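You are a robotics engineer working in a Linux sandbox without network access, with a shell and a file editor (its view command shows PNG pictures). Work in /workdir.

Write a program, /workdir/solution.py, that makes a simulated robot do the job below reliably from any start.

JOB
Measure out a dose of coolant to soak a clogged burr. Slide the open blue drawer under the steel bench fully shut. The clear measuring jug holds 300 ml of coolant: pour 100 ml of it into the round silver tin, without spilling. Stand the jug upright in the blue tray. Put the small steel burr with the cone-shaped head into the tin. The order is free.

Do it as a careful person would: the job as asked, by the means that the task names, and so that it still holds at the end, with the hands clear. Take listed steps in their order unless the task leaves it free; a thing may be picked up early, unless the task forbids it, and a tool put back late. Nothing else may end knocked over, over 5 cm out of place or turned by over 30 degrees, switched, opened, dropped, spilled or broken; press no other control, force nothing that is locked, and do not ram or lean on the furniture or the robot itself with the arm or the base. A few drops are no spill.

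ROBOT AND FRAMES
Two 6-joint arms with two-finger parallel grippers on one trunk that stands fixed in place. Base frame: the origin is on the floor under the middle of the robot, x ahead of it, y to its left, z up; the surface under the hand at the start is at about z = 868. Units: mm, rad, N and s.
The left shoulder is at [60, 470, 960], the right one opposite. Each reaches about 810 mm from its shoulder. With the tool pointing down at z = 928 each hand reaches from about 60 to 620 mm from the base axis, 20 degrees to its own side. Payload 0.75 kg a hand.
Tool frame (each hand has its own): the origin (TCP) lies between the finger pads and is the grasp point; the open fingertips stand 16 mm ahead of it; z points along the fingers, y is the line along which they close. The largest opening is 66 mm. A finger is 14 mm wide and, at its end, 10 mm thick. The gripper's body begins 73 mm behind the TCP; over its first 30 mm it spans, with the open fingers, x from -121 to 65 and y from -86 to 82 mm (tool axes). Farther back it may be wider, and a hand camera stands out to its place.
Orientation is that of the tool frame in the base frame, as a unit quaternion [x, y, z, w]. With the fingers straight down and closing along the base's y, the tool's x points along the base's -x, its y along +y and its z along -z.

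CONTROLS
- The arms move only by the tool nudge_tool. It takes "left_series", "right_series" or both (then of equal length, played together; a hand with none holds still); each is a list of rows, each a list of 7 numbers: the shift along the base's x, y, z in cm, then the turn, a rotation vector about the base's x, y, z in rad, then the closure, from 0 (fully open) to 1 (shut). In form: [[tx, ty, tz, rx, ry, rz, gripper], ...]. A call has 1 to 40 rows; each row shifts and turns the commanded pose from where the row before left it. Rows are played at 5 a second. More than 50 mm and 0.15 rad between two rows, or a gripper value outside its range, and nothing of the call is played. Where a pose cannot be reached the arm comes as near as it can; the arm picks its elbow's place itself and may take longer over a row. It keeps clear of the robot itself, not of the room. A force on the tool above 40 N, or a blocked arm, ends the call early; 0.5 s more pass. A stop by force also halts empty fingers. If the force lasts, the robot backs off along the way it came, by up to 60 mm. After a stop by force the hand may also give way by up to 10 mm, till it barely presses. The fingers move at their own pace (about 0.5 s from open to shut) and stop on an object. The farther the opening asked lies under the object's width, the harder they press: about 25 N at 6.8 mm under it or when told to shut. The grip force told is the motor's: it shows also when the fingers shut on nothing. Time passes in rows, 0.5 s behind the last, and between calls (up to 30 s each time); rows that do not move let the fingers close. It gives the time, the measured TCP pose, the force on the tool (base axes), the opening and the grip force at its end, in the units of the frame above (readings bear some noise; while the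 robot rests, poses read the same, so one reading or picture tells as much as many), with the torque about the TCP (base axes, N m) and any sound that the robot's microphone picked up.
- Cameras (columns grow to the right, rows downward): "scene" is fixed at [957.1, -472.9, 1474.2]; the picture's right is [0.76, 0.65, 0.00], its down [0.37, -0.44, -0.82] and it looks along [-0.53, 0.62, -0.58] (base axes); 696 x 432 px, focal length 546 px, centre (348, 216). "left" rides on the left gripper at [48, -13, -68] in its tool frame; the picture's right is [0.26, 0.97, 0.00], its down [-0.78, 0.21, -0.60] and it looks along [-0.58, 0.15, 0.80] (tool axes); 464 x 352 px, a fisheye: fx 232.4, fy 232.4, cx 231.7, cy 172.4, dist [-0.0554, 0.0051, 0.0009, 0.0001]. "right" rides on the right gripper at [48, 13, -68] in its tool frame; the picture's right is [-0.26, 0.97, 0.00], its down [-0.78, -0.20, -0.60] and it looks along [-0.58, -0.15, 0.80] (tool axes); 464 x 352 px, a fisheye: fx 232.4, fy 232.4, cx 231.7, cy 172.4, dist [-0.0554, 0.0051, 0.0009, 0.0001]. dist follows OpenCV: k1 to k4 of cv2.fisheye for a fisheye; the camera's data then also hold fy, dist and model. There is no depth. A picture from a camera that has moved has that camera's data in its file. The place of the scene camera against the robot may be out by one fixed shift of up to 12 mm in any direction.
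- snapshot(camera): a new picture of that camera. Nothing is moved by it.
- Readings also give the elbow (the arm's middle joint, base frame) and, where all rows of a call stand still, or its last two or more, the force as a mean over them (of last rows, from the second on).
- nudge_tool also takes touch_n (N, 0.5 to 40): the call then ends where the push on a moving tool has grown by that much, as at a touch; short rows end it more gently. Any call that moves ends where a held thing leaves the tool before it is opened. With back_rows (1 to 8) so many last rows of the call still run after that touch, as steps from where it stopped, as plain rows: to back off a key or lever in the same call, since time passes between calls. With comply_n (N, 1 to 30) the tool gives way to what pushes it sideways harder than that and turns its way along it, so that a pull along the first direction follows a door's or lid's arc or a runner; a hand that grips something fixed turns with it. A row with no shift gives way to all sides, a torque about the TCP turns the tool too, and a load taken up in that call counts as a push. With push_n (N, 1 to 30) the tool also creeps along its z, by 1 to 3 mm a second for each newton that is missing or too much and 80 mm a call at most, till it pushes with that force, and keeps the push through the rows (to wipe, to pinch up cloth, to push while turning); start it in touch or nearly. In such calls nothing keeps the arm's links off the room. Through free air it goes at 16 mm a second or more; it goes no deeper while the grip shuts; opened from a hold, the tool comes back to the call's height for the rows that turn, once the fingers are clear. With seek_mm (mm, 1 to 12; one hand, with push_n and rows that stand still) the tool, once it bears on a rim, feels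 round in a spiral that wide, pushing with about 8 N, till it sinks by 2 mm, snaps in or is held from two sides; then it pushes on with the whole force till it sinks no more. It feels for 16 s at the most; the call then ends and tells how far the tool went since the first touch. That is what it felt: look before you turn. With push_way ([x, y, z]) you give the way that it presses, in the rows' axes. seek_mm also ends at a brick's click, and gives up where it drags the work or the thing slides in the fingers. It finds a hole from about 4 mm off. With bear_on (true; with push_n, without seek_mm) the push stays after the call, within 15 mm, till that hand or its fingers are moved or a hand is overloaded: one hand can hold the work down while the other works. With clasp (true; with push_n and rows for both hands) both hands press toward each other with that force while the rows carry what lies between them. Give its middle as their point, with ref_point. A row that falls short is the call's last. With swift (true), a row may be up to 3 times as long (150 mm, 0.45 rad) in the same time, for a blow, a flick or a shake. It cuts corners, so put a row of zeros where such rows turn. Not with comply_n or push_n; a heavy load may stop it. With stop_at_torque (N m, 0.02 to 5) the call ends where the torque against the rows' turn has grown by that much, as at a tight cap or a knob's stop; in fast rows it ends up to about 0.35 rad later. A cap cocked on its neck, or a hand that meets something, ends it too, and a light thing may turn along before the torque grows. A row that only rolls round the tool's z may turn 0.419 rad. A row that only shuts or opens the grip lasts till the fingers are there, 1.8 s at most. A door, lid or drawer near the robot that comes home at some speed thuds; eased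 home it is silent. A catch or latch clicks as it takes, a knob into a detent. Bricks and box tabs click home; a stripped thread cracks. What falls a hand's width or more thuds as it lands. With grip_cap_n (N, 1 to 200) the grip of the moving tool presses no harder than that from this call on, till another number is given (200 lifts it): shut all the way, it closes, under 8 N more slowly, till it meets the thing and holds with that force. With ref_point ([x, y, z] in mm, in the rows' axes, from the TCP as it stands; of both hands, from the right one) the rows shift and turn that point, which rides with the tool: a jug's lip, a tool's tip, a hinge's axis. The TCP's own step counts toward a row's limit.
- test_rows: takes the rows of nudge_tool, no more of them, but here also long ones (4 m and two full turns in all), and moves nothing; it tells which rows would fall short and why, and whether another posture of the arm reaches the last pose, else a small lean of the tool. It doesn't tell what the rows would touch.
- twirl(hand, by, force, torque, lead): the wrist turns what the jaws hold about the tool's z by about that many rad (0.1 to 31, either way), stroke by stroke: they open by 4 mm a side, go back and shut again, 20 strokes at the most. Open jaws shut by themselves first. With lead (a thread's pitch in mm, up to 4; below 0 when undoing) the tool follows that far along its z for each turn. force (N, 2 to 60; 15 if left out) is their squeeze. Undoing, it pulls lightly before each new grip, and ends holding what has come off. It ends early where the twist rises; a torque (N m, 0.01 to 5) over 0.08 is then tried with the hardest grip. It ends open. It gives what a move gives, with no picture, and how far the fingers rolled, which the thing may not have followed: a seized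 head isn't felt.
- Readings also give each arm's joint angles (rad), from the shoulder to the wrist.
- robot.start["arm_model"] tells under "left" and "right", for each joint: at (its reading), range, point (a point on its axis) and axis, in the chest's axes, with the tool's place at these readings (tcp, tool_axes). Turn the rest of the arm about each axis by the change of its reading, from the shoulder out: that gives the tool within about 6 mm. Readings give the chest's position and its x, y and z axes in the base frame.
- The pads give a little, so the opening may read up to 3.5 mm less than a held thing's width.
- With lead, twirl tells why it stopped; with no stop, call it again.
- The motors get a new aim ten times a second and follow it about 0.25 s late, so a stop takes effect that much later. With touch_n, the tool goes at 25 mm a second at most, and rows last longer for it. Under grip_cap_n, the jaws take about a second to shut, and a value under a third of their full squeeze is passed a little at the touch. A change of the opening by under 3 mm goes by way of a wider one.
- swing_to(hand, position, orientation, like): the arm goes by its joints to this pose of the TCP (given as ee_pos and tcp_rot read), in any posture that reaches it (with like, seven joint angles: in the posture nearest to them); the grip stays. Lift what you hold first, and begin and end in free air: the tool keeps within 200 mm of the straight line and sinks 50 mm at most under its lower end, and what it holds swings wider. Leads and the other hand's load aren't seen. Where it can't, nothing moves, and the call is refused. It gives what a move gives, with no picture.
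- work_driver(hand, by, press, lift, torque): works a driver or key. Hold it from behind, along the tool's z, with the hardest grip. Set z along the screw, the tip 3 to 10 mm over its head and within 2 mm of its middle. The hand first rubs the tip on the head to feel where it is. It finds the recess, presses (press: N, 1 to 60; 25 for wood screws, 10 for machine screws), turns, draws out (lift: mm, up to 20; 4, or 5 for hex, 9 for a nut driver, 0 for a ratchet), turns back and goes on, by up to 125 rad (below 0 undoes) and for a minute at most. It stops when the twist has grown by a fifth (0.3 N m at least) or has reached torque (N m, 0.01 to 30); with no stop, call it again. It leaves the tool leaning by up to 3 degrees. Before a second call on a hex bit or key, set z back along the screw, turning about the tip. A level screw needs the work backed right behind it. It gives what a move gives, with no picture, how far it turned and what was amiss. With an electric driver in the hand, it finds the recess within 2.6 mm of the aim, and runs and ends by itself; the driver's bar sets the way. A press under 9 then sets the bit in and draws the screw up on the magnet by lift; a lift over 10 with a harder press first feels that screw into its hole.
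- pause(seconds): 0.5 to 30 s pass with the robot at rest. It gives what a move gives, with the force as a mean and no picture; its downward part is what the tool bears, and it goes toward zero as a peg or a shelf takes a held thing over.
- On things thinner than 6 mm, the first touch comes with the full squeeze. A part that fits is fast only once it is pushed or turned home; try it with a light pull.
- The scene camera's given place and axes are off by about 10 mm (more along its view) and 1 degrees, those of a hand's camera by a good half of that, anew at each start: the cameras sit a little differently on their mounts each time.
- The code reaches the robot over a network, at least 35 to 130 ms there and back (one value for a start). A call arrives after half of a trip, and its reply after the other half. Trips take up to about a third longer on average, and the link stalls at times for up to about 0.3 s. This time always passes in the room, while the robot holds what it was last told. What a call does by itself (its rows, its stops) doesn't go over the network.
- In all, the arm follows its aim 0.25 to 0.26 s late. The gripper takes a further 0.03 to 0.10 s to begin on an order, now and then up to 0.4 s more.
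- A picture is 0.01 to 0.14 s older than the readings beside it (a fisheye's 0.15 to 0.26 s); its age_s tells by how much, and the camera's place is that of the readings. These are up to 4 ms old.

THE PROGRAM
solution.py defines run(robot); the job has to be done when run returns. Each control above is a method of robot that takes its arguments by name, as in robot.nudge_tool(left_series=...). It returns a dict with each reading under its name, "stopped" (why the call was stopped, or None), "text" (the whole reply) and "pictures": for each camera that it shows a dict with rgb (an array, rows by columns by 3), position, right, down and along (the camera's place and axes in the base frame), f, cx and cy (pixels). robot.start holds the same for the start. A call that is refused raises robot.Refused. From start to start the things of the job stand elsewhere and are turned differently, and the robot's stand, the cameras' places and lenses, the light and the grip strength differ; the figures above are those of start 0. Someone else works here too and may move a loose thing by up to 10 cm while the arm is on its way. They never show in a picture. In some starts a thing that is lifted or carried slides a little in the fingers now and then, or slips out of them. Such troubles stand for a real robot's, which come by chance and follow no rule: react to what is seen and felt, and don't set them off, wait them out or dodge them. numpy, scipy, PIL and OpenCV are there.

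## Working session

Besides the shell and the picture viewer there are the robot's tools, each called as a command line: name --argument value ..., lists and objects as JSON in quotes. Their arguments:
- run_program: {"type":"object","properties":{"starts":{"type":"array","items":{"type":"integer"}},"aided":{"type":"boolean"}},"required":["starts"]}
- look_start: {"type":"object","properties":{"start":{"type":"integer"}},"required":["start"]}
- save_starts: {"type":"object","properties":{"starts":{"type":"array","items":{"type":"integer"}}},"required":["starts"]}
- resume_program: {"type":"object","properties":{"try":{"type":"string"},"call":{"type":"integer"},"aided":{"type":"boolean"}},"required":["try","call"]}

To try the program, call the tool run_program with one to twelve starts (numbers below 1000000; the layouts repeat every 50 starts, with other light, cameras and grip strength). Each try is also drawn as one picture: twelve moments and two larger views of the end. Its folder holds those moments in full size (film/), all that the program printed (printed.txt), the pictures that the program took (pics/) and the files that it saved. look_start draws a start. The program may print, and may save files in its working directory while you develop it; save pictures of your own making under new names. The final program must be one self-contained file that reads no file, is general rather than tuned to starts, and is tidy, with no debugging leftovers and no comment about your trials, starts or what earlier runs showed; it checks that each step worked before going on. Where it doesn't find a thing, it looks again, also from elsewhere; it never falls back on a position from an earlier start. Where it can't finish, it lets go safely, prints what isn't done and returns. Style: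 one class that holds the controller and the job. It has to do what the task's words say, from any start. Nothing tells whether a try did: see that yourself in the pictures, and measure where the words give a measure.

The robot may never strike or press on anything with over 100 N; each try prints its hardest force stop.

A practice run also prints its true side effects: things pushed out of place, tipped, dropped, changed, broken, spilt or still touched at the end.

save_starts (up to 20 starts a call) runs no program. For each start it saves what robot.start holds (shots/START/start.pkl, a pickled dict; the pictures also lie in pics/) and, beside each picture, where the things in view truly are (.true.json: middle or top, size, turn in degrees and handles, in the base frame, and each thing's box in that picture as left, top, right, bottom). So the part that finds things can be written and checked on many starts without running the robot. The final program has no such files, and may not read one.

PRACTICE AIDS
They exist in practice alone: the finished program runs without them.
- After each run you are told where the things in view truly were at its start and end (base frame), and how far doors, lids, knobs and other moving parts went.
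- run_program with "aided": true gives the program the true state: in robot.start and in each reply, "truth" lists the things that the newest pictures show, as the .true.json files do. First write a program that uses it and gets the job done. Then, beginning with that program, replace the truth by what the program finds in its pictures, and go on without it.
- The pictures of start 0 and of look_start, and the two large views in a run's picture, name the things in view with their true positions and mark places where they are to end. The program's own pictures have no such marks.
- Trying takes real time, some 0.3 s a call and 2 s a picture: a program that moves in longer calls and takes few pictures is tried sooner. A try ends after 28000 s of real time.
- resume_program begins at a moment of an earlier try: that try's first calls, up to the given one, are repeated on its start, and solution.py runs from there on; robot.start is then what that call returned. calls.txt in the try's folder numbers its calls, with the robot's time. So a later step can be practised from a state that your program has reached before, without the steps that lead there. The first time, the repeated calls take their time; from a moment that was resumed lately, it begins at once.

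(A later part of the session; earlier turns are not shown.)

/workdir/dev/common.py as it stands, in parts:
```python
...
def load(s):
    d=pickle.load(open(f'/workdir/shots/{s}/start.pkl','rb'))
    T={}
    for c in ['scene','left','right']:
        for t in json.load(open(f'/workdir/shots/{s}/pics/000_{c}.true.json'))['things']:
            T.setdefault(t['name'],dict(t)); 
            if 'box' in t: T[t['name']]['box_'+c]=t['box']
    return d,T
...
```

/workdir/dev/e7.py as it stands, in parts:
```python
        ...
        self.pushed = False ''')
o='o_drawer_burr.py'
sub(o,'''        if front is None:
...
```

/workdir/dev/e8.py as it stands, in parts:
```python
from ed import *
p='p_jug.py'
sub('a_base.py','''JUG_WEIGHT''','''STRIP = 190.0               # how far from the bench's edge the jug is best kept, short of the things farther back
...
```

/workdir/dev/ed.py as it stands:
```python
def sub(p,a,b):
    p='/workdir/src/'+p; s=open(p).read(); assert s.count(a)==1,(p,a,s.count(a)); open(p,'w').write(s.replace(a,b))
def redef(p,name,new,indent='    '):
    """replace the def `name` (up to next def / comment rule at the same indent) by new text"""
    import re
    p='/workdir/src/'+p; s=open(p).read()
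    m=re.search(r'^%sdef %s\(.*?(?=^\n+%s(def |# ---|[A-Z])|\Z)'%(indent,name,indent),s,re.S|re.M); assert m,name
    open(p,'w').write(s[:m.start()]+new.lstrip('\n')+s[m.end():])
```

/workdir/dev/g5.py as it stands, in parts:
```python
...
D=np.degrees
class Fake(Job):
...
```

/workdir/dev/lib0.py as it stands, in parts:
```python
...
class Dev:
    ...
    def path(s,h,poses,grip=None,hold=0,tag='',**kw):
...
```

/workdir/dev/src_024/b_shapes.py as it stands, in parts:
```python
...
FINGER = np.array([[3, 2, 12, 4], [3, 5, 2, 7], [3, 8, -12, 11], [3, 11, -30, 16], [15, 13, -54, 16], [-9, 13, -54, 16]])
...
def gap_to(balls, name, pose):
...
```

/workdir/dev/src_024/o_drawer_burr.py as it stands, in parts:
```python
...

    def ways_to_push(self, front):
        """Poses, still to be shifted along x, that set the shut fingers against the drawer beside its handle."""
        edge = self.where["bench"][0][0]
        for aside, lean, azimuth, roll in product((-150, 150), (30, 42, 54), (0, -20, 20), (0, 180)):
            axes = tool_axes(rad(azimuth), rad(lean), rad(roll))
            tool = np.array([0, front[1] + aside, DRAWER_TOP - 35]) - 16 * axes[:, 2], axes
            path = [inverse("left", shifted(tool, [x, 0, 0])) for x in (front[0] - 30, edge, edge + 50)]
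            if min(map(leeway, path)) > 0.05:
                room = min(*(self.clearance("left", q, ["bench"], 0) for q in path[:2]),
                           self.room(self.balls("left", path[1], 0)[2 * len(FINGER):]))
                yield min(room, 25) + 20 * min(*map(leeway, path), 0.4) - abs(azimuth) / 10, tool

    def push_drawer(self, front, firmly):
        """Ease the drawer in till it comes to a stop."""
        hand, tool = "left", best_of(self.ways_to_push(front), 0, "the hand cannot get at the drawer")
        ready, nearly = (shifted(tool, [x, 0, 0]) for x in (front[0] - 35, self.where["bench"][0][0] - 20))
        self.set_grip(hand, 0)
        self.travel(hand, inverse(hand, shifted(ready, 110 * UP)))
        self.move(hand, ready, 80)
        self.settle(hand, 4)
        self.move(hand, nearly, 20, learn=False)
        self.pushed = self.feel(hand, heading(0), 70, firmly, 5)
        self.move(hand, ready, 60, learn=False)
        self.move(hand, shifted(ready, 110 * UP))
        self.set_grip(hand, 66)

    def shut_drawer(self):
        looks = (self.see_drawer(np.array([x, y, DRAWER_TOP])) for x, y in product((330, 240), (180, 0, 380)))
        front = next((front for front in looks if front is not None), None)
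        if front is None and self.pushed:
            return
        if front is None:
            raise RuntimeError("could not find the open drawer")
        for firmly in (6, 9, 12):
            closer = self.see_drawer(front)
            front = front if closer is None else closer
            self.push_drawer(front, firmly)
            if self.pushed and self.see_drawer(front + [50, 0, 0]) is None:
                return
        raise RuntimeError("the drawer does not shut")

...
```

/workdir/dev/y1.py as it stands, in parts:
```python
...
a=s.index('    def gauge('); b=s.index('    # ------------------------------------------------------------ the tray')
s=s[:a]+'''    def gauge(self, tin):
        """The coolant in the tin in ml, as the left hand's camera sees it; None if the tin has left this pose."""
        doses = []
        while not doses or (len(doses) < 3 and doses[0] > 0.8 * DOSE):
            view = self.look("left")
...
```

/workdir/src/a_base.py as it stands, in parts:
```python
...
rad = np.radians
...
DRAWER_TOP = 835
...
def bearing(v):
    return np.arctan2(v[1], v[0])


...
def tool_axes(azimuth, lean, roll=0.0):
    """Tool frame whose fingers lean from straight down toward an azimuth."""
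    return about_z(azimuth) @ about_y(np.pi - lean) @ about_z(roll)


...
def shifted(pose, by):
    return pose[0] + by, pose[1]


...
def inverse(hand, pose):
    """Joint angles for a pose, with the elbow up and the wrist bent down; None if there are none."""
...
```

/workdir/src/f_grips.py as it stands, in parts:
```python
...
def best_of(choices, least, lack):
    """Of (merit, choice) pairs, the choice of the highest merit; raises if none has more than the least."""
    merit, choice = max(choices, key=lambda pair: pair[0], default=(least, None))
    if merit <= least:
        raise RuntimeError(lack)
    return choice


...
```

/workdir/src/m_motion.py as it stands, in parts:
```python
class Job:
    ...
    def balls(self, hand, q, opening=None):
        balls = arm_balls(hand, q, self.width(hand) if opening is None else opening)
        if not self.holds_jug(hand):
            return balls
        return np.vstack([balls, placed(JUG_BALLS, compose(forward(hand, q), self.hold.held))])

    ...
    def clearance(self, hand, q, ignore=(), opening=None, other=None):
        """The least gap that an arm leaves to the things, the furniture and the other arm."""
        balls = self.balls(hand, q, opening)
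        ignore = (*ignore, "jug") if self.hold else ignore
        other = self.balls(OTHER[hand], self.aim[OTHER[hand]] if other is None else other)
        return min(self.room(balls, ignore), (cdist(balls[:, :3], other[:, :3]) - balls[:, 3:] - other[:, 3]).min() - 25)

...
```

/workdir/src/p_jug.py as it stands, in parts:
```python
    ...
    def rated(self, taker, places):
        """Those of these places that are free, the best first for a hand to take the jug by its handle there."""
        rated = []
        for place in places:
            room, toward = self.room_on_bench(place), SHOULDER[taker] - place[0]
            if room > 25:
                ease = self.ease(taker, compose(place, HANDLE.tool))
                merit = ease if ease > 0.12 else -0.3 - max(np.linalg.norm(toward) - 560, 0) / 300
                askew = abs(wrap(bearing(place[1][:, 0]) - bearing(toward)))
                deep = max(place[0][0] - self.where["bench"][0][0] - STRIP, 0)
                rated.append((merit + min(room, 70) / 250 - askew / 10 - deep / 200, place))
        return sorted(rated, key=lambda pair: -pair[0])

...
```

View /workdir/dev/a.png

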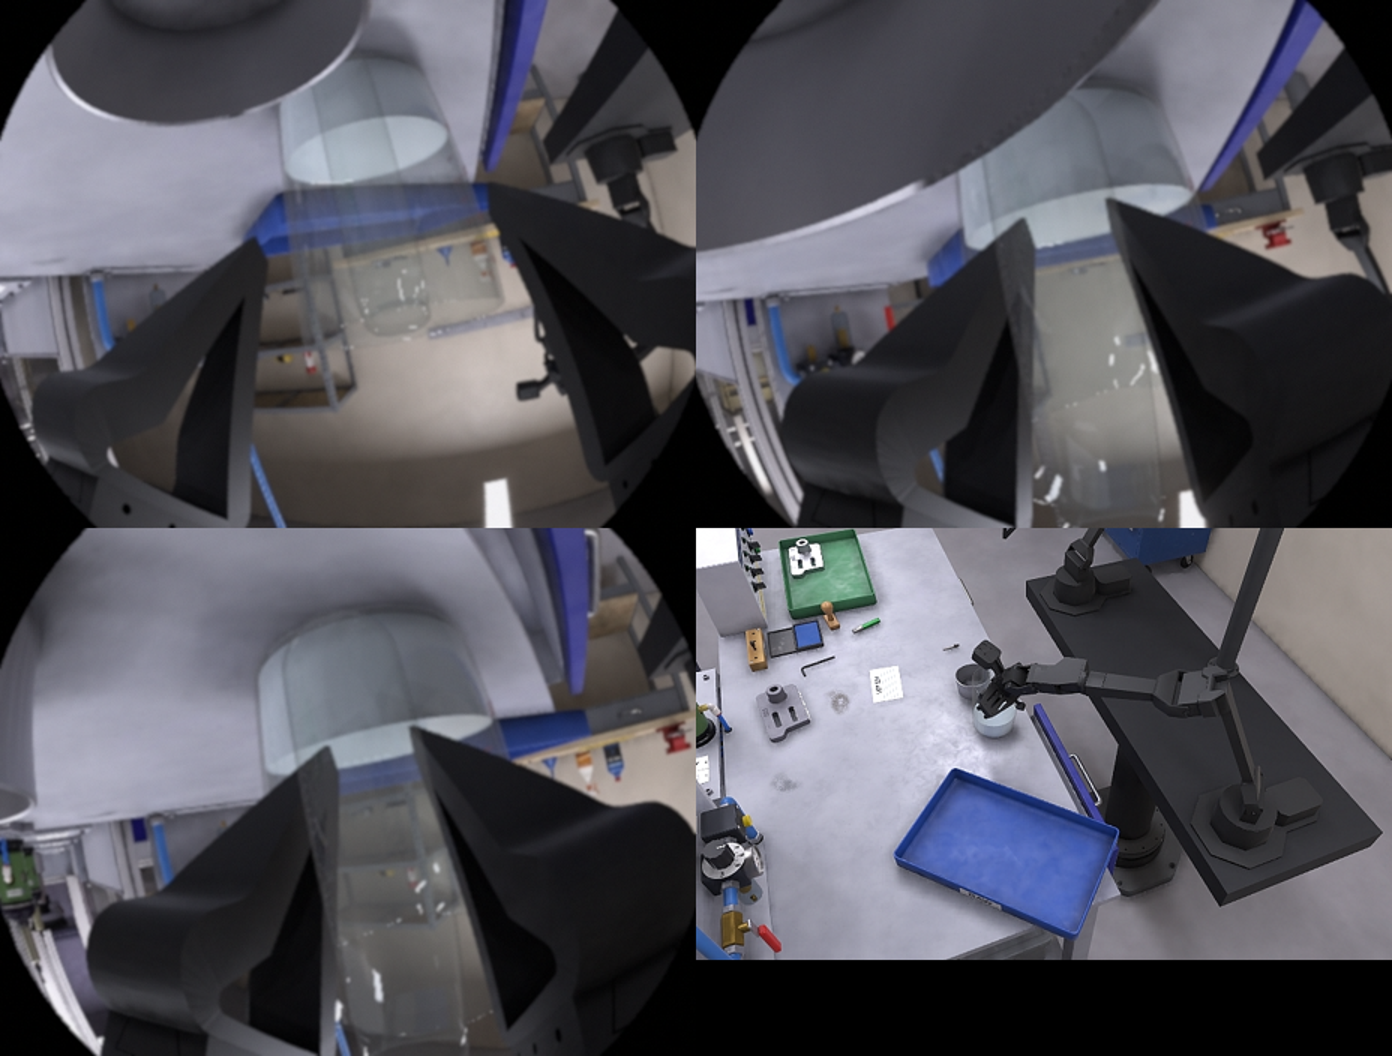

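```bash
cd /workdir; python - <<'E'
import pickle,sys
sys.path.insert(0,'.')
L=pickle.load(open('runs/025_start6/log.pkl','rb'))
for e in L:
    T=e['T']; print(e['n'],e['cam'],e['tag'],T.get('offcut tin',{}).get('centre'),T.get('measuring jug',{}).get('centre'),T.get('measuring jug',{}).get('yaw'), e['where'].get('tin',[None])[0].round())
E
sed -n '/^ 80 /,/^103 /p' runs/025_start6/trace.txt | cut -c1-220
```

```text
5 right survey [503.0, -116.0, 905.0] [664.0, -44.0, 952.0] -9.0 [ 520. -124.  880.]
7 right survey [503.0, -116.0, 905.0] [664.0, -44.0, 952.0] -9.0 [ 496. -110.  880.]
9 right survey [503.0, -116.0, 905.0] [664.0, -44.0, 952.0] -9.0 [ 500. -101.  880.]
12 left survey [503.0, -116.0, 905.0] [664.0, -44.0, 952.0] -9.0 [ 502. -102.  880.]
14 left survey [503.0, -116.0, 905.0] [664.0, -44.0, 952.0] -9.0 [ 509. -111.  880.]
16 left survey [503.0, -116.0, 905.0] [664.0, -44.0, 952.0] -9.0 [ 506. -108.  880.]
18 left survey [503.0, -116.0, 905.0] [664.0, -44.0, 952.0] -9.0 [ 508. -111.  880.]
20 left survey [503.0, -116.0, 905.0] [664.0, -44.0, 952.0] -9.0 [ 508. -111.  880.]
21 scene survey [503.0, -116.0, 905.0] [664.0, -44.0, 952.0] -9.0 [ 508. -111.  880.]
23 left survey [503.0, -116.0, 905.0] [664.0, -44.0, 952.0] -9.0 [ 508. -111.  880.]
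26 right survey [503.0, -116.0, 905.0] [664.0, -44.0, 952.0] -9.0 [ 508. -111.  880.]
33 right take_jug [503.0, -116.0, 905.0] [664.0, -44.0, 952.0] -9.0 [ 508. -110.  880.]
43 scene stand_for [503.0, -116.0, 905.0] [507.0, 16.0, 956.0] -52.0 [ 508. -110.  880.]
52 right stand_down [503.0, -116.0, 905.0] [510.0, 14.0, 952.0] -51.0 [ 508. -110.  880.]
56 left take_jug [503.0, -116.0, 905.0] [510.0, 14.0, 952.0] -51.0 [ 508. -109.  880.]
71 scene stand_for [502.0, -123.0, 905.0] [486.0, 5.0, 959.0] -95.0 [ 508. -109.  880.]
80 right stand_down [504.0, -138.0, 905.0] [494.0, -7.0, 952.0] -99.0 [ 508. -109.  880.]
83 right take_jug [504.0, -138.0, 905.0] [494.0, -7.0, 952.0] -99.0 [ 507. -130.  880.]
88 right take_jug [504.0, -138.0, 905.0] [497.0, 6.0, 953.0] -98.0 [ 507. -130.  880.]
89 right take_jug [504.0, -138.0, 905.0] [497.0, 6.0, 953.0] -98.0 [ 507. -130.  880.]
103 right put_jug [504.0, -138.0, 905.0] [519.0, 17.0, 952.0] -99.0 [ 507. -130.  880.]
106 left take_jug [504.0, -138.0, 905.0] [519.0, 17.0, 952.0] -99.0 [ 509. -131.  880.]
115 scene stand_for [504.0, -138.0, 905.0] [468.0, 14.0, 955.0] -115.0 [ 509. -131.  880.]
124 right stand_down [504.0, -138.0, 905.0] [463.0, 15.0, 952.0] -118.0 [ 509. -131.  880.]
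128 right take_jug [504.0, -138.0, 905.0] [463.0, 15.0, 952.0] -118.0 [ 509. -130.  880.]
133 right take_jug [504.0, -138.0, 905.0] [470.0, 28.0, 953.0] -118.0 [ 509. -130.  880.]
 80 162.6 < spot [right,view,jug] -> True 
 80 162.6 < spot [right,view,tin] -> True 
 80 162.6 locate jug [3.1 9.6 0. ] 1 tin [3.4 8.3 0. ] tray [ 2. 10.] 0 off [-2.1 -0.2  0.5  2.7  2.2  1.5] [-1.1 -0.1 -0.3  4.  -1.1  1.8]
 80 162.6 < locate [right,[jug,tin]] -> None None
 80 162.6 < best_grip [right] -> [right,griph50/0] 
 81 167.0 > take_jug [right,griph50/0]
 83 171.7 < last_look [right] -> ([501.  14. 880.] yaw-99 tilt0.4) 
 84 172.8 < set_grip [right,66] -> None p=[ 483. -105.  996.] e=[ 0. -1. -1.] r=[-0.2  0.3 -0.3] w=65.6 F=[1.5, 1.7, 6.1]
 85 174.4 < reach [right,[ 0.5  0.5  1.4  0.9  0.8 -1.4],60] -> None p=[488. -76. 972.] e=[ 0. -1.  1.] r=[ 0.1 -0.1  0.2] w=65.6 F=[-14.4, -9.2, 0.9] q3=82
 86 176.8 < reach [right,[ 0.6  0.6  1.4  0.9  0.8 -1.4],30] -> None p=[493. -45. 945.] e=[ 1. -0. -0.] r=[-0.1 -0.1  0.2] w=65.7 F=[-16.1, -13.6, 1.0] q3=78
 87 178.3 < set_grip [right,0] -> None p=[493. -44. 946.] e=[2. 1. 0.] r=[ 0.1 -0.3 -0.2] w=21.5 F=[-13.0, -9.3, -0.2]
 89 178.3 ! see_hold the jug has slid far in the fingers sc=0.27 slid d=[0. 0. 0.] r=[0. 0. 0.] est [501.  11. 953.] ([504.  24. 881.] yaw-98 tilt0.3) w=21.5 b=11.9 q3=78 F=[-13.0, -9.3, -0.2] TRUE [497.0, 6.0, 953.0] y-
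 89 178.3 ! take_jug the jug has slid far in the fingers sc=0.27 slid d=[0. 0. 0.] r=[0. 0. 0.] est [501.  11. 953.] ([504.  24. 881.] yaw-98 tilt0.3) w=21.5 b=11.9 q3=78 F=[-13.0, -9.3, -0.2] TRUE [497.0, 6.0, 953.0] y-
 89 178.3 > recover []
 91 180.5 > stand_down []
 92 182.1 < move [right,([511. -34. 945.] yaw-98 tilt129.9),40] -> None p=[511. -32. 948.] e=[0. 2. 3.] r=[ 0.7  0.2 -0.1] w=21.5 F=[-20.4, -13.3, -2.9]
 92 182.1 > put_jug [([521.  33. 880.] yaw-98 tilt0.0)]
 93 182.9 < move [right,([512. -34. 948.] yaw-98 tilt130.0),30] -> None p=[512. -32. 950.] e=[0. 2. 2.] r=[ 0.7  0.2 -0.1] w=21.5 F=[-18.4, -11.6, -6.0]
 94 183.8 < move [right,([512. -34. 944.] yaw-98 tilt130.0),20] -> None p=[513. -32. 950.] e=[1. 2. 6.] r=[ 1.1  0.1 -0.5] w=21.5 F=[4.7, 2.7, 4.7]
 95 184.8 < move [right,([512. -34. 940.] yaw-98 tilt130.0),20] -> None p=[514. -31. 949.] e=[3. 3. 8.] r=[ 1.4 -0.2 -0.6] w=21.8 F=[3.8, 2.4, 6.4]
 97 187.0 < set_grip [right,66] -> None p=[513. -32. 947.] e=[-1. -1. -2.] r=[-0.4  0.2 -0. ] w=65.4 F=[-5.8, -3.1, -1.1]
 98 188.7 < reach [right,[ 0.5  0.5  1.3  0.9  0.9 -1.4],50] -> None p=[508. -64. 970.] e=[-1. -1. -4.] r=[-0.1  0.5  0.1] w=65.4 F=[18.6, 12.7, -2.7] q3=75
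 99 190.5 < reach [right,[ 0.5  0.5  1.4  0.9  0.9 -1.4],50] -> None p=[ 503.  -93. 1000.] e=[-1.  1.  0.] r=[-0.5 -0.3  0.2] w=65.4 F=[18.2, 11.7, -1.7] q3=79
100 191.5 < set_grip [right,66] -> None p=[ 503.  -93. 1000.] e=[-2.  0.  0.] r=[-0.4 -0.2  0.3] w=65.4 F=[16.2, 11.3, -0.9]
100 191.5 < release [([521.  33. 880.] yaw-98 tilt0.0)] -> None TRUE [519.0, 17.0, 952.0] y-99.0 t0 f880.0
100 191.5 < put_jug  -> None TRUE [519.0, 17.0, 952.0] y-99.0 t0 f880.0
100 191.5 < stand_down  -> None 
100 191.5 < recover  -> None 
103 197.6 < spot [right,view,jug] -> True 
```

```bash
cd /workdir; for s in 2 37 19 0; do echo == $s; awk '/> shut_drawer/{p=1} /> put_burr/{p=0} p' runs/024_start$s/trace.txt | sed 's/\. / /g; s/\.\]/]/g; s/  */ /g' | cut -c1-170; python - <<E
import pickle
L=pickle.load(open('runs/024_start$s/log.pkl','rb'))
for e in L:
    if e['tag'] in('shut_drawer','push_drawer'): print(e['n'],[ (k,v) for k,v in e['T'].items() if 'drawer' in k.lower()][:2],e['where']['bench'][0])
E
done 2>&1 | cut -c1-420
```

```text
== 2
 21 44.0 > shut_drawer []
 23 47.6 < see_drawer [[330 180 835]] -> [302 180 835] 
 25 48.5 < see_drawer [[302 180 835]] -> [302 175 835] 
 25 48.5 > push_drawer [[302 175 835],6]
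 26 50.0 < set_grip [left,0] -> None p=[ 265 230 1076] e=[-3 -2 -0] r=[-0.2 0.4 -0.2] w=0.0 F=[7.2, -4.9, 1.6]
 28 57.1 < move [left,([259 28 814] yaw160 tilt150.0),80] -> None p=[259 28 814] e=[-0 1 -0] r=[ 0.2 -0.4 -0.5] w=0.0 F=[0.8, -1.3, 5.2]
 29 61.7 < move [left,([321 28 814] yaw160 tilt150.0),20] -> None p=[319 26 814] e=[-2 -1 0] r=[-0.6 0.7 0.3] w=0.0 F=[-9.5, 16.3, 5.7]
 30 63.5 < move [left,([325 28 814] yaw160 tilt150.0),5] -> None p=[322 26 814] e=[-3 -1 0] r=[-0 0.2 0.1] w=0.0 F=[-10.2, 16.2, 5.6]
 31 65.4 < move [left,([329 28 814] yaw160 tilt150.0),5] -> None p=[327 27 814] e=[-3 -1 0] r=[-0.3 0.2 0.1] w=0.0 F=[-10.7, 16.8, 4.5]
 32 67.2 < move [left,([333 28 814] yaw160 tilt150.0),5] -> None p=[331 26 814] e=[-3 -1 -0] r=[-0.4 0.2 0 ] w=0.0 F=[-10.0, 16.7, 6.0]
 33 69.1 < move [left,([337 28 814] yaw160 tilt150.0),5] -> None p=[335 27 814] e=[-2 -1 0] r=[-0.4 0.4 0.4] w=0.0 F=[-9.9, 17.8, 4.8]
 34 70.9 < move [left,([341 28 814] yaw160 tilt150.0),5] -> None p=[339 27 814] e=[-2 -1 0] r=[-0.3 0.3 0.1] w=0.0 F=[-9.9, 13.8, 4.6]
 35 72.5 < move [left,([345 28 814] yaw160 tilt150.0),5] -> None p=[343 26 814] e=[-2 -1 0] r=[-0.2 0.5 0.2] w=0.0 F=[-10.4, 18.5, 4.5]
 36 74.1 < move [left,([349 28 814] yaw160 tilt150.0),5] -> None p=[345 25 814] e=[-5 -2 -0] r=[-0.6 0.4 0.1] w=0.0 F=[-13.2, 15.1, 5.3]
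 37 75.9 < move [left,([353 28 814] yaw160 tilt150.0),5] -> None p=[345 25 813] e=[-9 -3 -0] r=[-0.7 0.7 0.3] w=0.0 F=[-18.2, 21.4, 5.8]
 38 78.5 < move [left,([259 28 814] yaw160 tilt150.0),60] -> None p=[261 29 813] e=[ 2 1 -1] r=[0.2 0.3 0.1] w=0.0 F=[5.1, -16.3, -7.4]
 39 80.5 < move [left,([259 28 924] yaw160 tilt150.0)] -> None p=[260 29 923] e=[ 0 1 -1] r=[0.1 0.5 0.6] w=0.0 F=[0.4, 0.9, -9.4]
 40 81.9 < set_grip [left,66] -> None p=[259 28 925] e=[-0 1 1] r=[0 0.5 0.4] w=66.0 F=[0.5, 0.7, -8.3]
 40 81.9 < push_drawer -> None 
 42 85.3 < see_drawer [[352 175 835]] -> None 
 42 85.3 < shut_drawer -> None 
23 [('left bench drawer', {'name': 'left bench drawer', 'centre': [441.0, 150.0, 780.0], 'handles': [[262.0, 150.0, 800.0]], 'moves': 'slides', 'axis': [-1.0, 0.0, 0.0], 'now': 60.0, 'shut_open': [0.0, 360.0]})] [280.   0. 880.]
25 [('left bench drawer', {'name': 'left bench drawer', 'centre': [441.0, 150.0, 780.0], 'handles': [[262.0, 150.0, 800.0]], 'moves': 'slides', 'axis': [-1.0, 0.0, 0.0], 'now': 60.0, 'shut_open': [0.0, 360.0]})] [351.   0. 880.]
42 [('left bench drawer', {'name': 'left bench drawer', 'centre': [499.0, 150.0, 780.0], 'handles': [[321.0, 150.0, 800.0]], 'moves': 'slides', 'axis': [-1.0, 0.0, 0.0], 'now': 1.2, 'shut_open': [0.0, 360.0]})] [349.   0. 880.]
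== 37
 21 42.6 > shut_drawer []
 23 46.3 < see_drawer [[330 180 835]] -> [314 185 835] 
 25 47.3 < see_drawer [[314 185 835]] -> [312 185 835] 
 25 47.3 > push_drawer [[312 185 835],6]
 26 49.1 < set_grip [left,0] -> None p=[ 276 234 1075] e=[-2 -1 -2] r=[-0.2 0.5 -0.3] w=0.1 F=[10.8, -5.9, 6.2]
 28 56.1 < move [left,([269 38 814] yaw160 tilt150.0),80] -> None p=[270 37 816] e=[ 1 -1 2] r=[ 0 -0.1 -0.1] w=0.1 F=[1.4, -2.8, 5.7]
 29 61.0 < move [left,([333 38 814] yaw160 tilt150.0),20] -> None p=[328 37 812] e=[-6 -1 -2] r=[-0.5 0.4 0.2] w=0.1 F=[-10.7, 15.4, 6.7]
 30 62.8 < move [left,([337 38 814] yaw160 tilt150.0),5] -> None p=[330 37 812] e=[-7 -1 -2] r=[-0.2 0.3 0.2] w=0.1 F=[-11.7, 16.0, 4.9]
 31 64.4 < move [left,([341 38 814] yaw160 tilt150.0),5] -> None p=[336 37 812] e=[-6 -1 -2] r=[-0.1 0.3 -0 ] w=0.1 F=[-11.1, 16.8, 3.6]
 32 66.2 < move [left,([345 38 814] yaw160 tilt150.0),5] -> None p=[338 37 812] e=[-7 -1 -2] r=[-0.1 0.3 0.2] w=0.1 F=[-10.8, 14.0, 4.6]
 33 68.1 < move [left,([349 38 814] yaw160 tilt150.0),5] -> None p=[343 37 812] e=[-7 -1 -2] r=[-0.2 0.2 0.2] w=0.1 F=[-10.0, 8.2, 6.3]
 34 69.7 < move [left,([353 38 814] yaw160 tilt150.0),5] -> None p=[347 37 812] e=[-7 -1 -2] r=[-0 0.2 0.1] w=0.1 F=[-11.7, 15.7, 5.0]
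 35 71.5 < move [left,([357 38 814] yaw160 tilt150.0),5] -> None p=[351 37 812] e=[-6 -1 -2] r=[-0.1 0.2 0.3] w=0.1 F=[-11.2, 15.1, 5.4]
 36 73.3 < move [left,([361 38 814] yaw160 tilt150.0),5] -> None p=[352 36 812] e=[-9 -1 -2] r=[-0.2 0.3 0.5] w=0.1 F=[-15.6, 19.1, 4.4]
 37 75.2 < move [left,([365 38 814] yaw160 tilt150.0),5] -> None p=[352 36 812] e=[-13 -2 -2] r=[-0.3 0.5 0.6] w=0.1 F=[-18.5, 19.6, 7.6]
 38 78.0 < move [left,([269 38 814] yaw160 tilt150.0),60] -> None p=[268 41 811] e=[-1 3 -2] r=[ 0.4 -0 0.2] w=0.1 F=[5.9, -16.2, -8.6]
 39 80.1 < move [left,([269 38 924] yaw160 tilt150.0)] -> None p=[268 39 921] e=[-2 1 -3] r=[0.1 0 0.2] w=0.1 F=[-1.0, 1.2, -10.5]
 40 82.4 < set_grip [left,66] -> None p=[268 39 921] e=[-2 1 -3] r=[0.1 0.1 0.2] w=65.7 F=[-2.0, 7.6, -1.9]
 40 82.4 < push_drawer -> None 
 42 85.9 < see_drawer [[362 185 835]] -> None 
 42 85.9 < shut_drawer -> None 
23 [('left bench drawer', {'name': 'left bench drawer', 'centre': [441.0, 150.0, 780.0], 'handles': [[262.0, 150.0, 800.0]], 'moves': 'slides', 'axis': [-1.0, 0.0, 0.0], 'now': 60.0, 'shut_open': [0.0, 360.0]})] [280.   0. 880.]
25 [('left bench drawer', {'name': 'left bench drawer', 'centre': [441.0, 150.0, 780.0], 'handles': [[262.0, 150.0, 800.0]], 'moves': 'slides', 'axis': [-1.0, 0.0, 0.0], 'now': 60.0, 'shut_open': [0.0, 360.0]})] [362.   0. 880.]
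42 [('left bench drawer', {'name': 'left bench drawer', 'centre': [499.0, 150.0, 780.0], 'handles': [[321.0, 150.0, 800.0]], 'moves': 'slides', 'axis': [-1.0, 0.0, 0.0], 'now': 1.5, 'shut_open': [0.0, 360.0]})] [361.   0. 880.]
== 19
 21 40.6 > shut_drawer []
 23 44.6 < see_drawer [[330 180 835]] -> [294 195 835] 
 25 45.8 < see_drawer [[294 195 835]] -> [292 195 835] 
 25 45.8 > push_drawer [[292 195 835],6]
 26 47.4 < set_grip [left,0] -> None p=[ 256 246 1075] e=[-4 -1 -1] r=[ 0.3 0.8 -0.3] w=0.0 F=[10.6, -5.2, 6.5]
 28 54.0 < move [left,([249 45 814] yaw180 tilt150.0),80] -> None p=[248 44 814] e=[-1 -1 1] r=[-0.2 0.1 -0.8] w=0.0 F=[1.4, -2.3, 5.3]
 29 58.9 < move [left,([313 45 814] yaw180 tilt150.0),20] -> None p=[309 41 813] e=[-4 -4 -0] r=[-0.1 0.2 0.1] w=0.0 F=[-10.0, 14.6, 4.9]
 30 60.7 < move [left,([317 45 814] yaw-180 tilt150.0),5] -> None p=[313 42 814] e=[-4 -3 -0] r=[-0.4 0.1 -0.2] w=0.0 F=[-9.6, 13.9, 0.4]
 31 62.5 < move [left,([321 45 814] yaw-180 tilt150.0),5] -> None p=[318 42 814] e=[-3 -3 0] r=[-0.4 0.1 -0.3] w=0.0 F=[-11.5, 14.8, 4.3]
 32 64.3 < move [left,([325 45 814] yaw-180 tilt150.0),5] -> None p=[321 41 814] e=[-4 -4 1] r=[-0.3 0.1 -0 ] w=0.0 F=[-9.8, 13.6, 5.8]
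 33 66.0 < move [left,([329 45 814] yaw-180 tilt150.0),5] -> None p=[325 42 814] e=[-4 -3 0] r=[-0.2 0.2 -0.1] w=0.0 F=[-10.5, 15.2, 5.2]
 34 67.8 < move [left,([333 45 814] yaw-180 tilt150.0),5] -> None p=[330 41 814] e=[-3 -4 0] r=[-0.2 0.2 -0.2] w=0.0 F=[-9.2, 16.0, 4.3]
 35 69.6 < move [left,([337 45 814] yaw-180 tilt150.0),5] -> None p=[334 41 814] e=[-3 -4 -0] r=[-0.1 0.2 -0.1] w=0.0 F=[-10.8, 17.3, 3.5]
 36 71.5 < move [left,([341 45 814] yaw-180 tilt150.0),5] -> None p=[336 41 814] e=[-5 -4 1] r=[-0.3 0.2 -0.2] w=0.0 F=[-9.7, 12.2, 0.9]
 37 73.3 < move [left,([345 45 814] yaw-180 tilt150.0),5] -> None p=[340 41 815] e=[-5 -4 1] r=[-0.4 0.2 -0.3] w=0.0 F=[-11.3, 10.7, 6.5]
 38 75.1 < move [left,([349 45 814] yaw-180 tilt150.0),5] -> None p=[341 40 813] e=[-8 -5 -1] r=[-0.1 0.6 -0.3] w=0.0 F=[-14.8, 11.9, 6.6]
 39 76.8 < move [left,([353 45 814] yaw-180 tilt150.0),5] -> None p=[341 38 812] e=[-12 -7 -2] r=[-0.3 0.9 -0.6] w=0.0 F=[-20.8, 18.7, 6.0]
 40 79.8 < move [left,([249 45 814] yaw180 tilt150.0),60] -> None p=[250 46 812] e=[ 1 1 -2] r=[ 0.4 -0.2 0.4] w=0.0 F=[4.5, -15.6, -9.1]
 41 81.8 < move [left,([249 45 924] yaw180 tilt150.0)] -> None p=[248 45 922] e=[-1 -0 -2] r=[0.1 0.4 0.6] w=0.0 F=[1.2, 1.0, -10.2]
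 42 83.3 < set_grip [left,66] -> None p=[248 44 924] e=[-1 -1 -0] r=[-0.1 0.4 0.5] w=65.9 F=[0.3, -1.4, -8.2]
 42 83.3 < push_drawer -> None 
 44 87.1 < see_drawer [[342 195 835]] -> None 
 44 87.1 < shut_drawer -> None 
23 [('left bench drawer', {'name': 'left bench drawer', 'centre': [441.0, 200.0, 780.0], 'handles': [[262.0, 200.0, 800.0]], 'moves': 'slides', 'axis': [-1.0, 0.0, 0.0], 'now': 60.0, 'shut_open': [0.0, 360.0]}), ('right bench drawer', {'name': 'right bench drawer', 'centre': [500.0, -660.0, 780.0], 'handles': [[322.0, -660.0, 800.0]], 'moves': 'slides', 'axis': [-1.0, 0.0, 0.0], 'now': 0.0, 'shut_open': [0.0, 360.0]}
25 [('left bench drawer', {'name': 'left bench drawer', 'centre': [441.0, 200.0, 780.0], 'handles': [[262.0, 200.0, 800.0]], 'moves': 'slides', 'axis': [-1.0, 0.0, 0.0], 'now': 60.0, 'shut_open': [0.0, 360.0]}), ('right bench drawer', {'name': 'right bench drawer', 'centre': [500.0, -660.0, 780.0], 'handles': [[322.0, -660.0, 800.0]], 'moves': 'slides', 'axis': [-1.0, 0.0, 0.0], 'now': 0.0, 'shut_open': [0.0, 360.0]}
44 [('left bench drawer', {'name': 'left bench drawer', 'centre': [501.0, 200.0, 780.0], 'handles': [[322.0, 200.0, 800.0]], 'moves': 'slides', 'axis': [-1.0, 0.0, 0.0], 'now': -0.0, 'shut_open': [0.0, 360.0]}), ('right bench drawer', {'name': 'right bench drawer', 'centre': [500.0, -660.0, 780.0], 'handles': [[322.0, -660.0, 800.0]], 'moves': 'slides', 'axis': [-1.0, 0.0, 0.0], 'now': 0.0, 'shut_open': [0.0, 360.0]}
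== 0
 23 44.2 > shut_drawer []
 25 48.1 < see_drawer [[330 180 835]] -> [298 175 835] 
 27 49.0 < see_drawer [[298 175 835]] -> [296 200 835] 
 27 49.0 > push_drawer [[296 200 835],6]
 28 50.5 < set_grip [left,0] -> None p=[ 261 226 1076] e=[-3 -1 -1] r=[ 0.3 0.2 -0.6] w=0.0 F=[9.0, -6.2, 6.4]
 30 56.9 < move [left,([253 50 814] yaw180 tilt150.0),80] -> None p=[253 50 813] e=[-0 -0 -1] r=[-0.2 0.1 -0.2] w=0.0 F=[1.5, -2.9, 5.8]
 31 61.5 < move [left,([315 50 814] yaw180 tilt150.0),20] -> None p=[310 47 814] e=[-5 -3 0] r=[0.3 0.1 0 ] w=0.0 F=[-9.9, 14.6, 4.5]
 32 63.2 < move [left,([319 50 814] yaw-180 tilt150.0),5] -> None p=[315 47 814] e=[-4 -3 -0] r=[ 0.1 -0.1 -0.4] w=0.0 F=[-10.2, 16.4, 4.0]
 33 64.8 < move [left,([323 50 814] yaw-180 tilt150.0),5] -> None p=[318 47 814] e=[-5 -3 -0] r=[ 0.1 -0.1 -0.4] w=0.0 F=[-9.7, 15.0, 3.8]
 34 66.6 < move [left,([327 50 814] yaw-180 tilt150.0),5] -> None p=[321 47 813] e=[-6 -3 -1] r=[-0 0.1 0.1] w=0.0 F=[-10.0, 13.0, 6.1]
 35 68.4 < move [left,([331 50 814] yaw-180 tilt150.0),5] -> None p=[326 47 813] e=[-5 -3 -1] r=[-0.2 0 -0.2] w=0.0 F=[-8.2, 13.1, 3.9]
 36 70.2 < move [left,([335 50 814] yaw-180 tilt150.0),5] -> None p=[331 47 813] e=[-4 -3 -1] r=[-0.2 0.1 -0.2] w=0.0 F=[-10.7, 17.2, 3.1]
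 37 71.8 < move [left,([339 50 814] yaw-180 tilt150.0),5] -> None p=[334 47 813] e=[-5 -3 -0] r=[-0.3 0 -0.1] w=0.0 F=[-10.5, 15.1, 2.3]
 38 73.5 < move [left,([343 50 814] yaw-180 tilt150.0),5] -> None p=[336 47 814] e=[-7 -3 -0] r=[-0.2 0.1 -0.2] w=0.0 F=[-10.2, 10.4, 3.8]
 39 75.1 < move [left,([347 50 814] yaw-180 tilt150.0),5] -> None p=[341 46 814] e=[-6 -4 -0] r=[-0.4 0.1 -0.1] w=0.0 F=[-10.6, 12.7, 3.8]
 40 76.9 < move [left,([351 50 814] yaw-180 tilt150.0),5] -> None p=[345 46 813] e=[-6 -4 -0] r=[-0 -0.1 -0.4] w=0.0 F=[-10.2, 14.5, 3.8]
 41 78.7 < move [left,([355 50 814] yaw-180 tilt150.0),5] -> None p=[346 45 813] e=[-9 -5 -1] r=[-0.1 0.5 -0.3] w=0.0 F=[-16.6, 18.7, 5.5]
 42 80.2 < move [left,([359 50 814] yaw-180 tilt150.0),5] -> None p=[346 45 812] e=[-13 -5 -1] r=[-0 0.6 -0.3] w=0.0 F=[-21.4, 20.5, 7.8]
 43 83.2 < move [left,([253 50 814] yaw180 tilt150.0),60] -> None p=[252 51 813] e=[-1 1 -0] r=[ 0.2 -0.5 0.1] w=0.0 F=[4.9, -13.8, -7.2]
 44 85.2 < move [left,([253 50 924] yaw180 tilt150.0)] -> None p=[251 49 924] e=[-2 -1 0] r=[ 0.3 -0.1 0.4] w=0.0 F=[0.0, 0.9, -8.6]
 45 87.4 < set_grip [left,66] -> None p=[251 49 924] e=[-2 -1 0] r=[0.2 0.1 0.6] w=65.9 F=[-1.7, 7.5, -2.2]
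 45 87.4 < push_drawer -> None 
 47 91.2 < see_drawer [[346 200 835]] -> None 
 47 91.2 < shut_drawer -> None 
25 [('left bench drawer', {'name': 'left bench drawer', 'centre': [441.0, 200.0, 780.0], 'handles': [[262.0, 200.0, 800.0]], 'moves': 'slides', 'axis': [-1.0, 0.0, 0.0], 'now': 60.0, 'shut_open': [0.0, 360.0]}), ('right bench drawer', {'name': 'right bench drawer', 'centre': [500.0, -660.0, 780.0], 'handles': [[322.0, -660.0, 800.0]], 'moves': 'slides', 'axis': [-1.0, 0.0, 0.0], 'now': 0.0, 'shut_open': [0.0, 360.0]}
27 [('left bench drawer', {'name': 'left bench drawer', 'centre': [441.0, 200.0, 780.0], 'handles': [[262.0, 200.0, 800.0]], 'moves': 'slides', 'axis': [-1.0, 0.0, 0.0], 'now': 60.0, 'shut_open': [0.0, 360.0]}), ('right bench drawer', {'name': 'right bench drawer', 'centre': [500.0, -660.0, 780.0], 'handles': [[322.0, -660.0, 800.0]], 'moves': 'slides', 'axis': [-1.0, 0.0, 0.0], 'now': 0.0, 'shut_open': [0.0, 360.0]}
47 [('left bench drawer', {'name': 'left bench drawer', 'centre': [501.0, 200.0, 780.0], 'handles': [[322.0, 200.0, 800.0]], 'moves': 'slides', 'axis': [-1.0, 0.0, 0.0], 'now': -0.0, 'shut_open': [0.0, 360.0]}), ('right bench drawer', {'name': 'right bench drawer', 'centre': [500.0, -660.0, 780.0], 'handles': [[322.0, -660.0, 800.0]], 'moves': 'slides', 'axis': [-1.0, 0.0, 0.0], 'now': 0.0, 'shut_open': [0.0, 360.0]}
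```

```bash
cd /workdir/dev; cp -r ../src src_025; cat > /tmp/e.py <<'E'
from ed import *
redef('o_drawer_burr.py','ways_to_push','''
    def ways_to_push(self, front):
        """Poses of the shut fingers beside the drawer's handle: before it, and nearly home, leaning clear of the bench."""
        edge = self.where["bench"][0][0]
        for aside, steep, flat, azimuth in product((-150, 150), (24, 32, 40), (42, 48), (0, -15, 15)):
            leans = (tool_axes(rad(azimuth), rad(lean)) for lean in (steep, flat, flat, flat))
            tools = [(np.array([x, front[1] + aside, DRAWER_TOP - 35]) - 16 * axes[:, 2], axes)
                     for x, axes in zip((front[0] - 35, edge - 20, edge, edge + 50), leans)]
            path = [inverse("left", tool) for tool in tools]
            if min(map(leeway, path)) > 0.05:
                room = min(*(self.clearance("left", q, ["bench"], 0) for q in path[:3]),
                           self.room(self.balls("left", path[2], 0)[2 * len(FINGER):]))
                yield min(room, 15) + 20 * min(*map(leeway, path), 0.4) - abs(azimuth) / 5 - (flat - steep) / 20, tools[:2]
''')
sub('o_drawer_burr.py','''        hand, tool = "left", best_of(self.ways_to_push(front), 0, "the hand cannot get at the drawer")
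        ready, nearly = (shifted(tool, [x, 0, 0]) for x in (front[0] - 35, self.where["bench"][0][0] - 20))
''','''        hand, (ready, nearly) = "left", best_of(self.ways_to_push(front), 0, "the hand cannot get at the drawer")
''')
sub('o_drawer_burr.py','for firmly in (6, 9, 12):','for firmly in (8, 11, 14):')
sub('p_jug.py','merit + min(room, 70) / 250 - askew','merit + np.interp(room, [25, 45, 70], [0, 0.2, 0.28]) - askew')
E
python /tmp/e.py; cat g5.py; cat fake.py
```

```text
from fake import *
import time,traceback
D=np.degrees
class Fake(Job):
    def __init__(j,n,jit=None):
        d,T=load(n); j.now={}; j.grip=dict.fromkeys(HANDS,0.); j.hold=None
        j.aim={h:inverse(h,(SHOULDER[h]+[250,SENSE[h]*20,170],tool_axes(0,rad(20)))) for h in HANDS}
        r=T['raw tray']; j.poured=0.; j.peak=56.; j.out=[]; j.troubled=False; j.missed=[]
        j.where=dict(bench=(np.array([T['left bench drawer']['handles'][0][0]+88,0,880.]),np.eye(3)),tin=true_tin(T),jug=true_jug(T),tray=(np.array([*r['top'][:2],880.]),about_z(rad(r['yaw']))))
        if jit is not None:
            for k in ('jug','tin'):
                while True:
                    p=shifted(j.where[k],jit.uniform(30,100)*heading(jit.uniform(0,7))); o=j.where['tin' if k=='jug' else 'jug']
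                    if np.linalg.norm(p[0]-o[0])>135 and p[0][0]>j.where['bench'][0][0]+(60 if k=='jug' else 40) and np.linalg.norm((p[0]-SHOULDER['right'])[:2])<(745 if k=='jug' else 620) and gap_to(placed(JUG_BALLS,p),'tray',j.where['tray'])>5: break
                if jit.random()<0.5: j.where[k]=p
        j.camera={h:compose(invert(tool_of(d,h)),(v['eye'],v['axes'].T)) for h in HANDS for v in [make_view(d['pictures'][h])]}
        j.tmax=0; j.t=time.time()
    def pose(j,h): return forward(h,j.aim[h])
    def width(j,h): return (21 if j.hold.grip.at_handle else 4) if j.holds_jug(h) else 66
    def follow(j,h,path,speed=100,learn=True):
        j.tmax=max(j.tmax,time.time()-j.t); j.t=time.time()
        j.aim[h]=path[-1]
        if j.holds_jug(h): j.st.append((max(burden(j.hold,q) for q in path),min(D(q[2]) for q in path),compose(j.pose(h),j.hold.held)[0][2]-BENCH,max((compose(forward(h,q),j.hold.held)[0][0]-j.where['bench'][0][0],compose(forward(h,q),j.hold.held)[0][1]) for q in path)))
    def settle(j,*a): pass
    def resync(j,*a): pass
    def set_grip(j,*a): pass
    def ease_off(j,*a): pass
    def forget(j,*a): pass
    def locate(j,*a): pass
    def locate_tray(j,*a): pass
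    def tray_from_scene(j): return None
    def feel(j,h,*a): j.move(h,shifted(j.pose(h),-14*UP))
    def look(j,c): return None
    def spot(j,*a): return True
    def search(j,*a): return j.where['tin']
    def call(j,*a,**k): pass
    def gauge(j,t): return j.poured
    def see_hold(j): return False
    def last_look(j,h): return j.where['jug']
    def instalments(j,way,roll,tin):
        j.st=[]; j.tip(way,roll,0,68,1); j.tip(way,roll,68,0,1); j.poured=100.; j.hold=j.hold._replace(weight=3.)
        j.out.append('POUR %d/%d q%d'%(round(D(way-bearing(tin[0]-SHOULDER['right']))),round(D(roll)),min(s[1] for s in j.st)))
    def take_jug(j,h,g):
        j.st=[]; super().take_jug(h,g); rk=round(D(np.arccos(-g.tool[1][2,2])))
        j.out.append('%s%d%s%s %.1f/%d'%(h[0].upper(),rk,'h' if g.at_handle else 'r','' if j.hold.weight else '~',burden(j.hold,j.aim[h]),D(j.aim[h][2])))
    def stand_down(j):
        p=compose(j.pose(j.hold.hand),j.hold.held); j.out.append('~(%d,%d,%d)'%(p[0][0]-j.where['bench'][0][0],p[0][1],D(bearing(p[1][:,0])))); super().stand_down()
    def carry(j,p):
        j.st=[]; super().carry(p); hi=sum(s[2]>60 for s in j.st)
        j.out.append('>(%d,%d,%d)%s b%.1f'%(p[0][0]-j.where['bench'][0][0],p[0][1],D(bearing(p[1][:,0])),' H%d'%hi if hi else '',max(s[0] for s in j.st))+(' X%d,%d'%max(s[3] for s in j.st) if max(s[3] for s in j.st)[0]>300 else ''))
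if __name__=='__main__':
  a=sys.argv[1:]; jit=None
  if a and a[0]=='j': jit=np.random.default_rng(int(a[1])); a=a[2:]
  for n in (map(int,a) if a else range(40)):
    j=Fake(n,jit); t0=time.time(); w=dict(j.where)
    try: j.pour_dose(); j.stow_jug(); j.out.append('room%d'%j.room_in_tray(j.where['jug'])); j.let_go()
    except Exception as e: j.out.append('EXC '+repr(e)+str([f.name for f in traceback.extract_tb(e.__traceback__)][1:])+str([w[k][0][:2].round() for k in('jug','tin')]))
    print(n,' '.join(j.out),'%.0fs/%.0f'%(time.time()-t0,j.tmax),flush=True)
from vis import *
import glob
exec(''.join(open(f).read() for f in sorted(glob.glob('/workdir/src/[m-y]_*.py'))))
class Bot:
    def __init__(s,n): s.start=load(n)[0]Traceback (most recent call last):
  File "/tmp/e.py", line 1, in <module>
    from ed import *
ModuleNotFoundError: No module named 'ed'
```

```bash
cd /workdir/dev; cp /tmp/e.py e_tmp.py; python e_tmp.py; cat > g7.py <<'E'
from g5 import *
for n in range(40):
    j=Fake(n); d,T=load(n); h=T['left bench drawer']['handles'][0]
    res=[]
    for dx in (-12,0,12):
        front=np.array([h[0]+34.+dx,h[1],835]); j.where['bench']=(np.array([h[0]+88.+dx,0,880.]),np.eye(3))
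        ws=sorted(j.ways_to_push(front),key=lambda p:-p[0])
        if not ws: res.append('none'); continue
        m,(a,b)=ws[0]
        res.append('%.0f a%d %d>%d az%d'%(m,a[0][1]-h[1],round(D(np.arccos(-a[1][2,2]))),round(D(np.arccos(-b[1][2,2]))),round(D(bearing(a[1][:,2])))))
    if n%3==0: print(n,h,res)
    elif any(r=='none' or int(r.split()[0])<8 for r in res): print('**',n,h,res)
E
python g7.py; nproc
```

```text
0 [262.0, 200.0, 800.0] ['15 a-150 24>42 az0', '15 a-150 24>42 az0', '16 a-150 24>42 az0']
3 [312.0, 100.0, 800.0] ['18 a150 24>42 az0', '19 a150 24>42 az0', '19 a150 24>42 az0']
6 [312.0, 200.0, 800.0] ['22 a-150 24>42 az0', '22 a-150 32>48 az0', '22 a-150 40>48 az0']
9 [312.0, 200.0, 800.0] ['22 a-150 24>42 az0', '22 a-150 32>48 az0', '22 a-150 40>48 az0']
12 [262.0, 200.0, 800.0] ['15 a-150 24>42 az0', '15 a-150 24>42 az0', '16 a-150 24>42 az0']
** 14 [262.0, 100.0, 800.0] ['10 a-150 24>48 az0', '9 a-150 24>48 az0', '3 a-148 24>48 az-15']
15 [262.0, 150.0, 800.0] ['13 a-150 24>48 az0', '13 a-150 24>48 az0', '14 a-148 24>42 az-15']
** 17 [212.0, 200.0, 800.0] ['-16 a-150 32>42 az0', '-15 a-147 40>42 az-15', '-3 a-147 32>42 az-15']
18 [262.0, 150.0, 800.0] ['13 a-150 24>48 az0', '13 a-150 24>48 az0', '14 a-148 24>42 az-15']
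21 [262.0, 250.0, 800.0] ['15 a-150 24>42 az0', '15 a-150 24>42 az0', '16 a-150 24>42 az0']
24 [312.0, 200.0, 800.0] ['22 a-150 24>42 az0', '22 a-150 32>48 az0', '22 a-150 40>48 az0']
27 [262.0, 100.0, 800.0] ['10 a-150 24>48 az0', '10 a150 24>42 az0', '11 a150 24>42 az0']
30 [262.0, 200.0, 800.0] ['15 a-150 24>42 az0', '15 a-150 24>42 az0', '16 a-150 24>42 az0']
33 [312.0, 200.0, 800.0] ['22 a-150 24>42 az0', '22 a-150 32>48 az0', '22 a-150 40>48 az0']
36 [312.0, 150.0, 800.0] ['19 a-150 24>48 az0', '19 a-150 32>48 az0', '19 a-150 40>48 az0']
39 [262.0, 150.0, 800.0] ['13 a-150 24>48 az0', '13 a-150 24>48 az0', '14 a-148 24>42 az-15']
2
```

```bash
cd /workdir/dev; cat > e_tmp.py <<'E'
from ed import *
sub('o_drawer_burr.py','product((-150, 150), (24, 32, 40), (42, 48), (0, -15, 15))','product((-150, 150), (12, 22, 32), (32, 36, 40, 46), (0, -15, 15))')
sub('o_drawer_burr.py','yield min(room, 15) + 20 * min(*map(leeway, path), 0.4) - abs(azimuth) / 5 - (flat - steep) / 20, tools[:2]','yield min(room, 12) + 20 * min(*map(leeway, path), 0.4) - abs(azimuth) / 2 + flat / 4 + steep / 20, tools[:2]')
E
python e_tmp.py; sed -i 's/int(r.split()\[0\])<8/int(r.split()[0])<18/; s/n%3==0/n%6==0/' g7.py; python g7.py; python - <<'E'
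from g5 import *
import collections
print(collections.Counter(tuple(load(n)[1]['left bench drawer']['handles'][0][:2]) for n in range(40)))
j=Fake(17); h=[212,200,800]
j.where['bench']=(np.array([300,0,880.]),np.eye(3))
for lean in (28,32,36,40):
  for z in (800,810):
    ax=tool_axes(0,rad(lean)); out=[]
    for x in (280,300):
        t=(np.array([x,50,z])-16*ax[:,2],ax); q=inverse('left',t); B=j.balls('left',q,0)
        out+=[j.clearance('left',q,['bench'],0),j.room(B[12:]),gap_to(B[:12],'bench',j.where['bench'])]
    print(lean,z,np.round(out))
E
```

```text
0 [262.0, 200.0, 800.0] ['32 a-150 12>46 az0', '32 a-150 12>46 az0', '33 a-150 22>46 az0']
6 [312.0, 200.0, 800.0] ['33 a-150 22>46 az0', '33 a-150 32>46 az0', '33 a-150 32>46 az0']
12 [262.0, 200.0, 800.0] ['32 a-150 12>46 az0', '32 a-150 12>46 az0', '33 a-150 22>46 az0']
** 14 [262.0, 100.0, 800.0] ['27 a-150 12>46 az0', '20 a-150 22>46 az0', '9 a-150 32>46 az0']
** 17 [212.0, 200.0, 800.0] ['11 a-150 12>32 az0', '13 a-150 22>32 az0', '20 a-150 22>32 az0']
18 [262.0, 150.0, 800.0] ['30 a-150 12>46 az0', '30 a-150 12>46 az0', '30 a-150 22>46 az0']
24 [312.0, 200.0, 800.0] ['33 a-150 22>46 az0', '33 a-150 32>46 az0', '33 a-150 32>46 az0']
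30 [262.0, 200.0, 800.0] ['32 a-150 12>46 az0', '32 a-150 12>46 az0', '33 a-150 22>46 az0']
36 [312.0, 150.0, 800.0] ['29 a-150 22>46 az0', '30 a-150 32>46 az0', '29 a-150 32>46 az0']
Counter({(312.0, 200.0): 13, (262.0, 200.0): 9, (262.0, 150.0): 8, (262.0, 100.0): 3, (262.0, 250.0): 2, (312.0, 150.0): 2, (312.0, 100.0): 1, (362.0, 150.0): 1, (212.0, 200.0): 1})
28 800 [ 4.  4. 21. 16. 16.  1.]
28 810 [13. 13. 21. 23. 23.  1.]
32 800 [-4. -4. 21.  9.  9.  1.]
32 810 [ 6.  6. 21. 16. 16.  1.]
36 800 [-12. -12.  21.   3.   3.   1.]
36 810 [-2. -2. 21.  9.  9.  1.]
40 800 [-19. -19.  21.  -1.  -1.   1.]
40 810 [-9. -9. 21.  2.  2.  1.]
```

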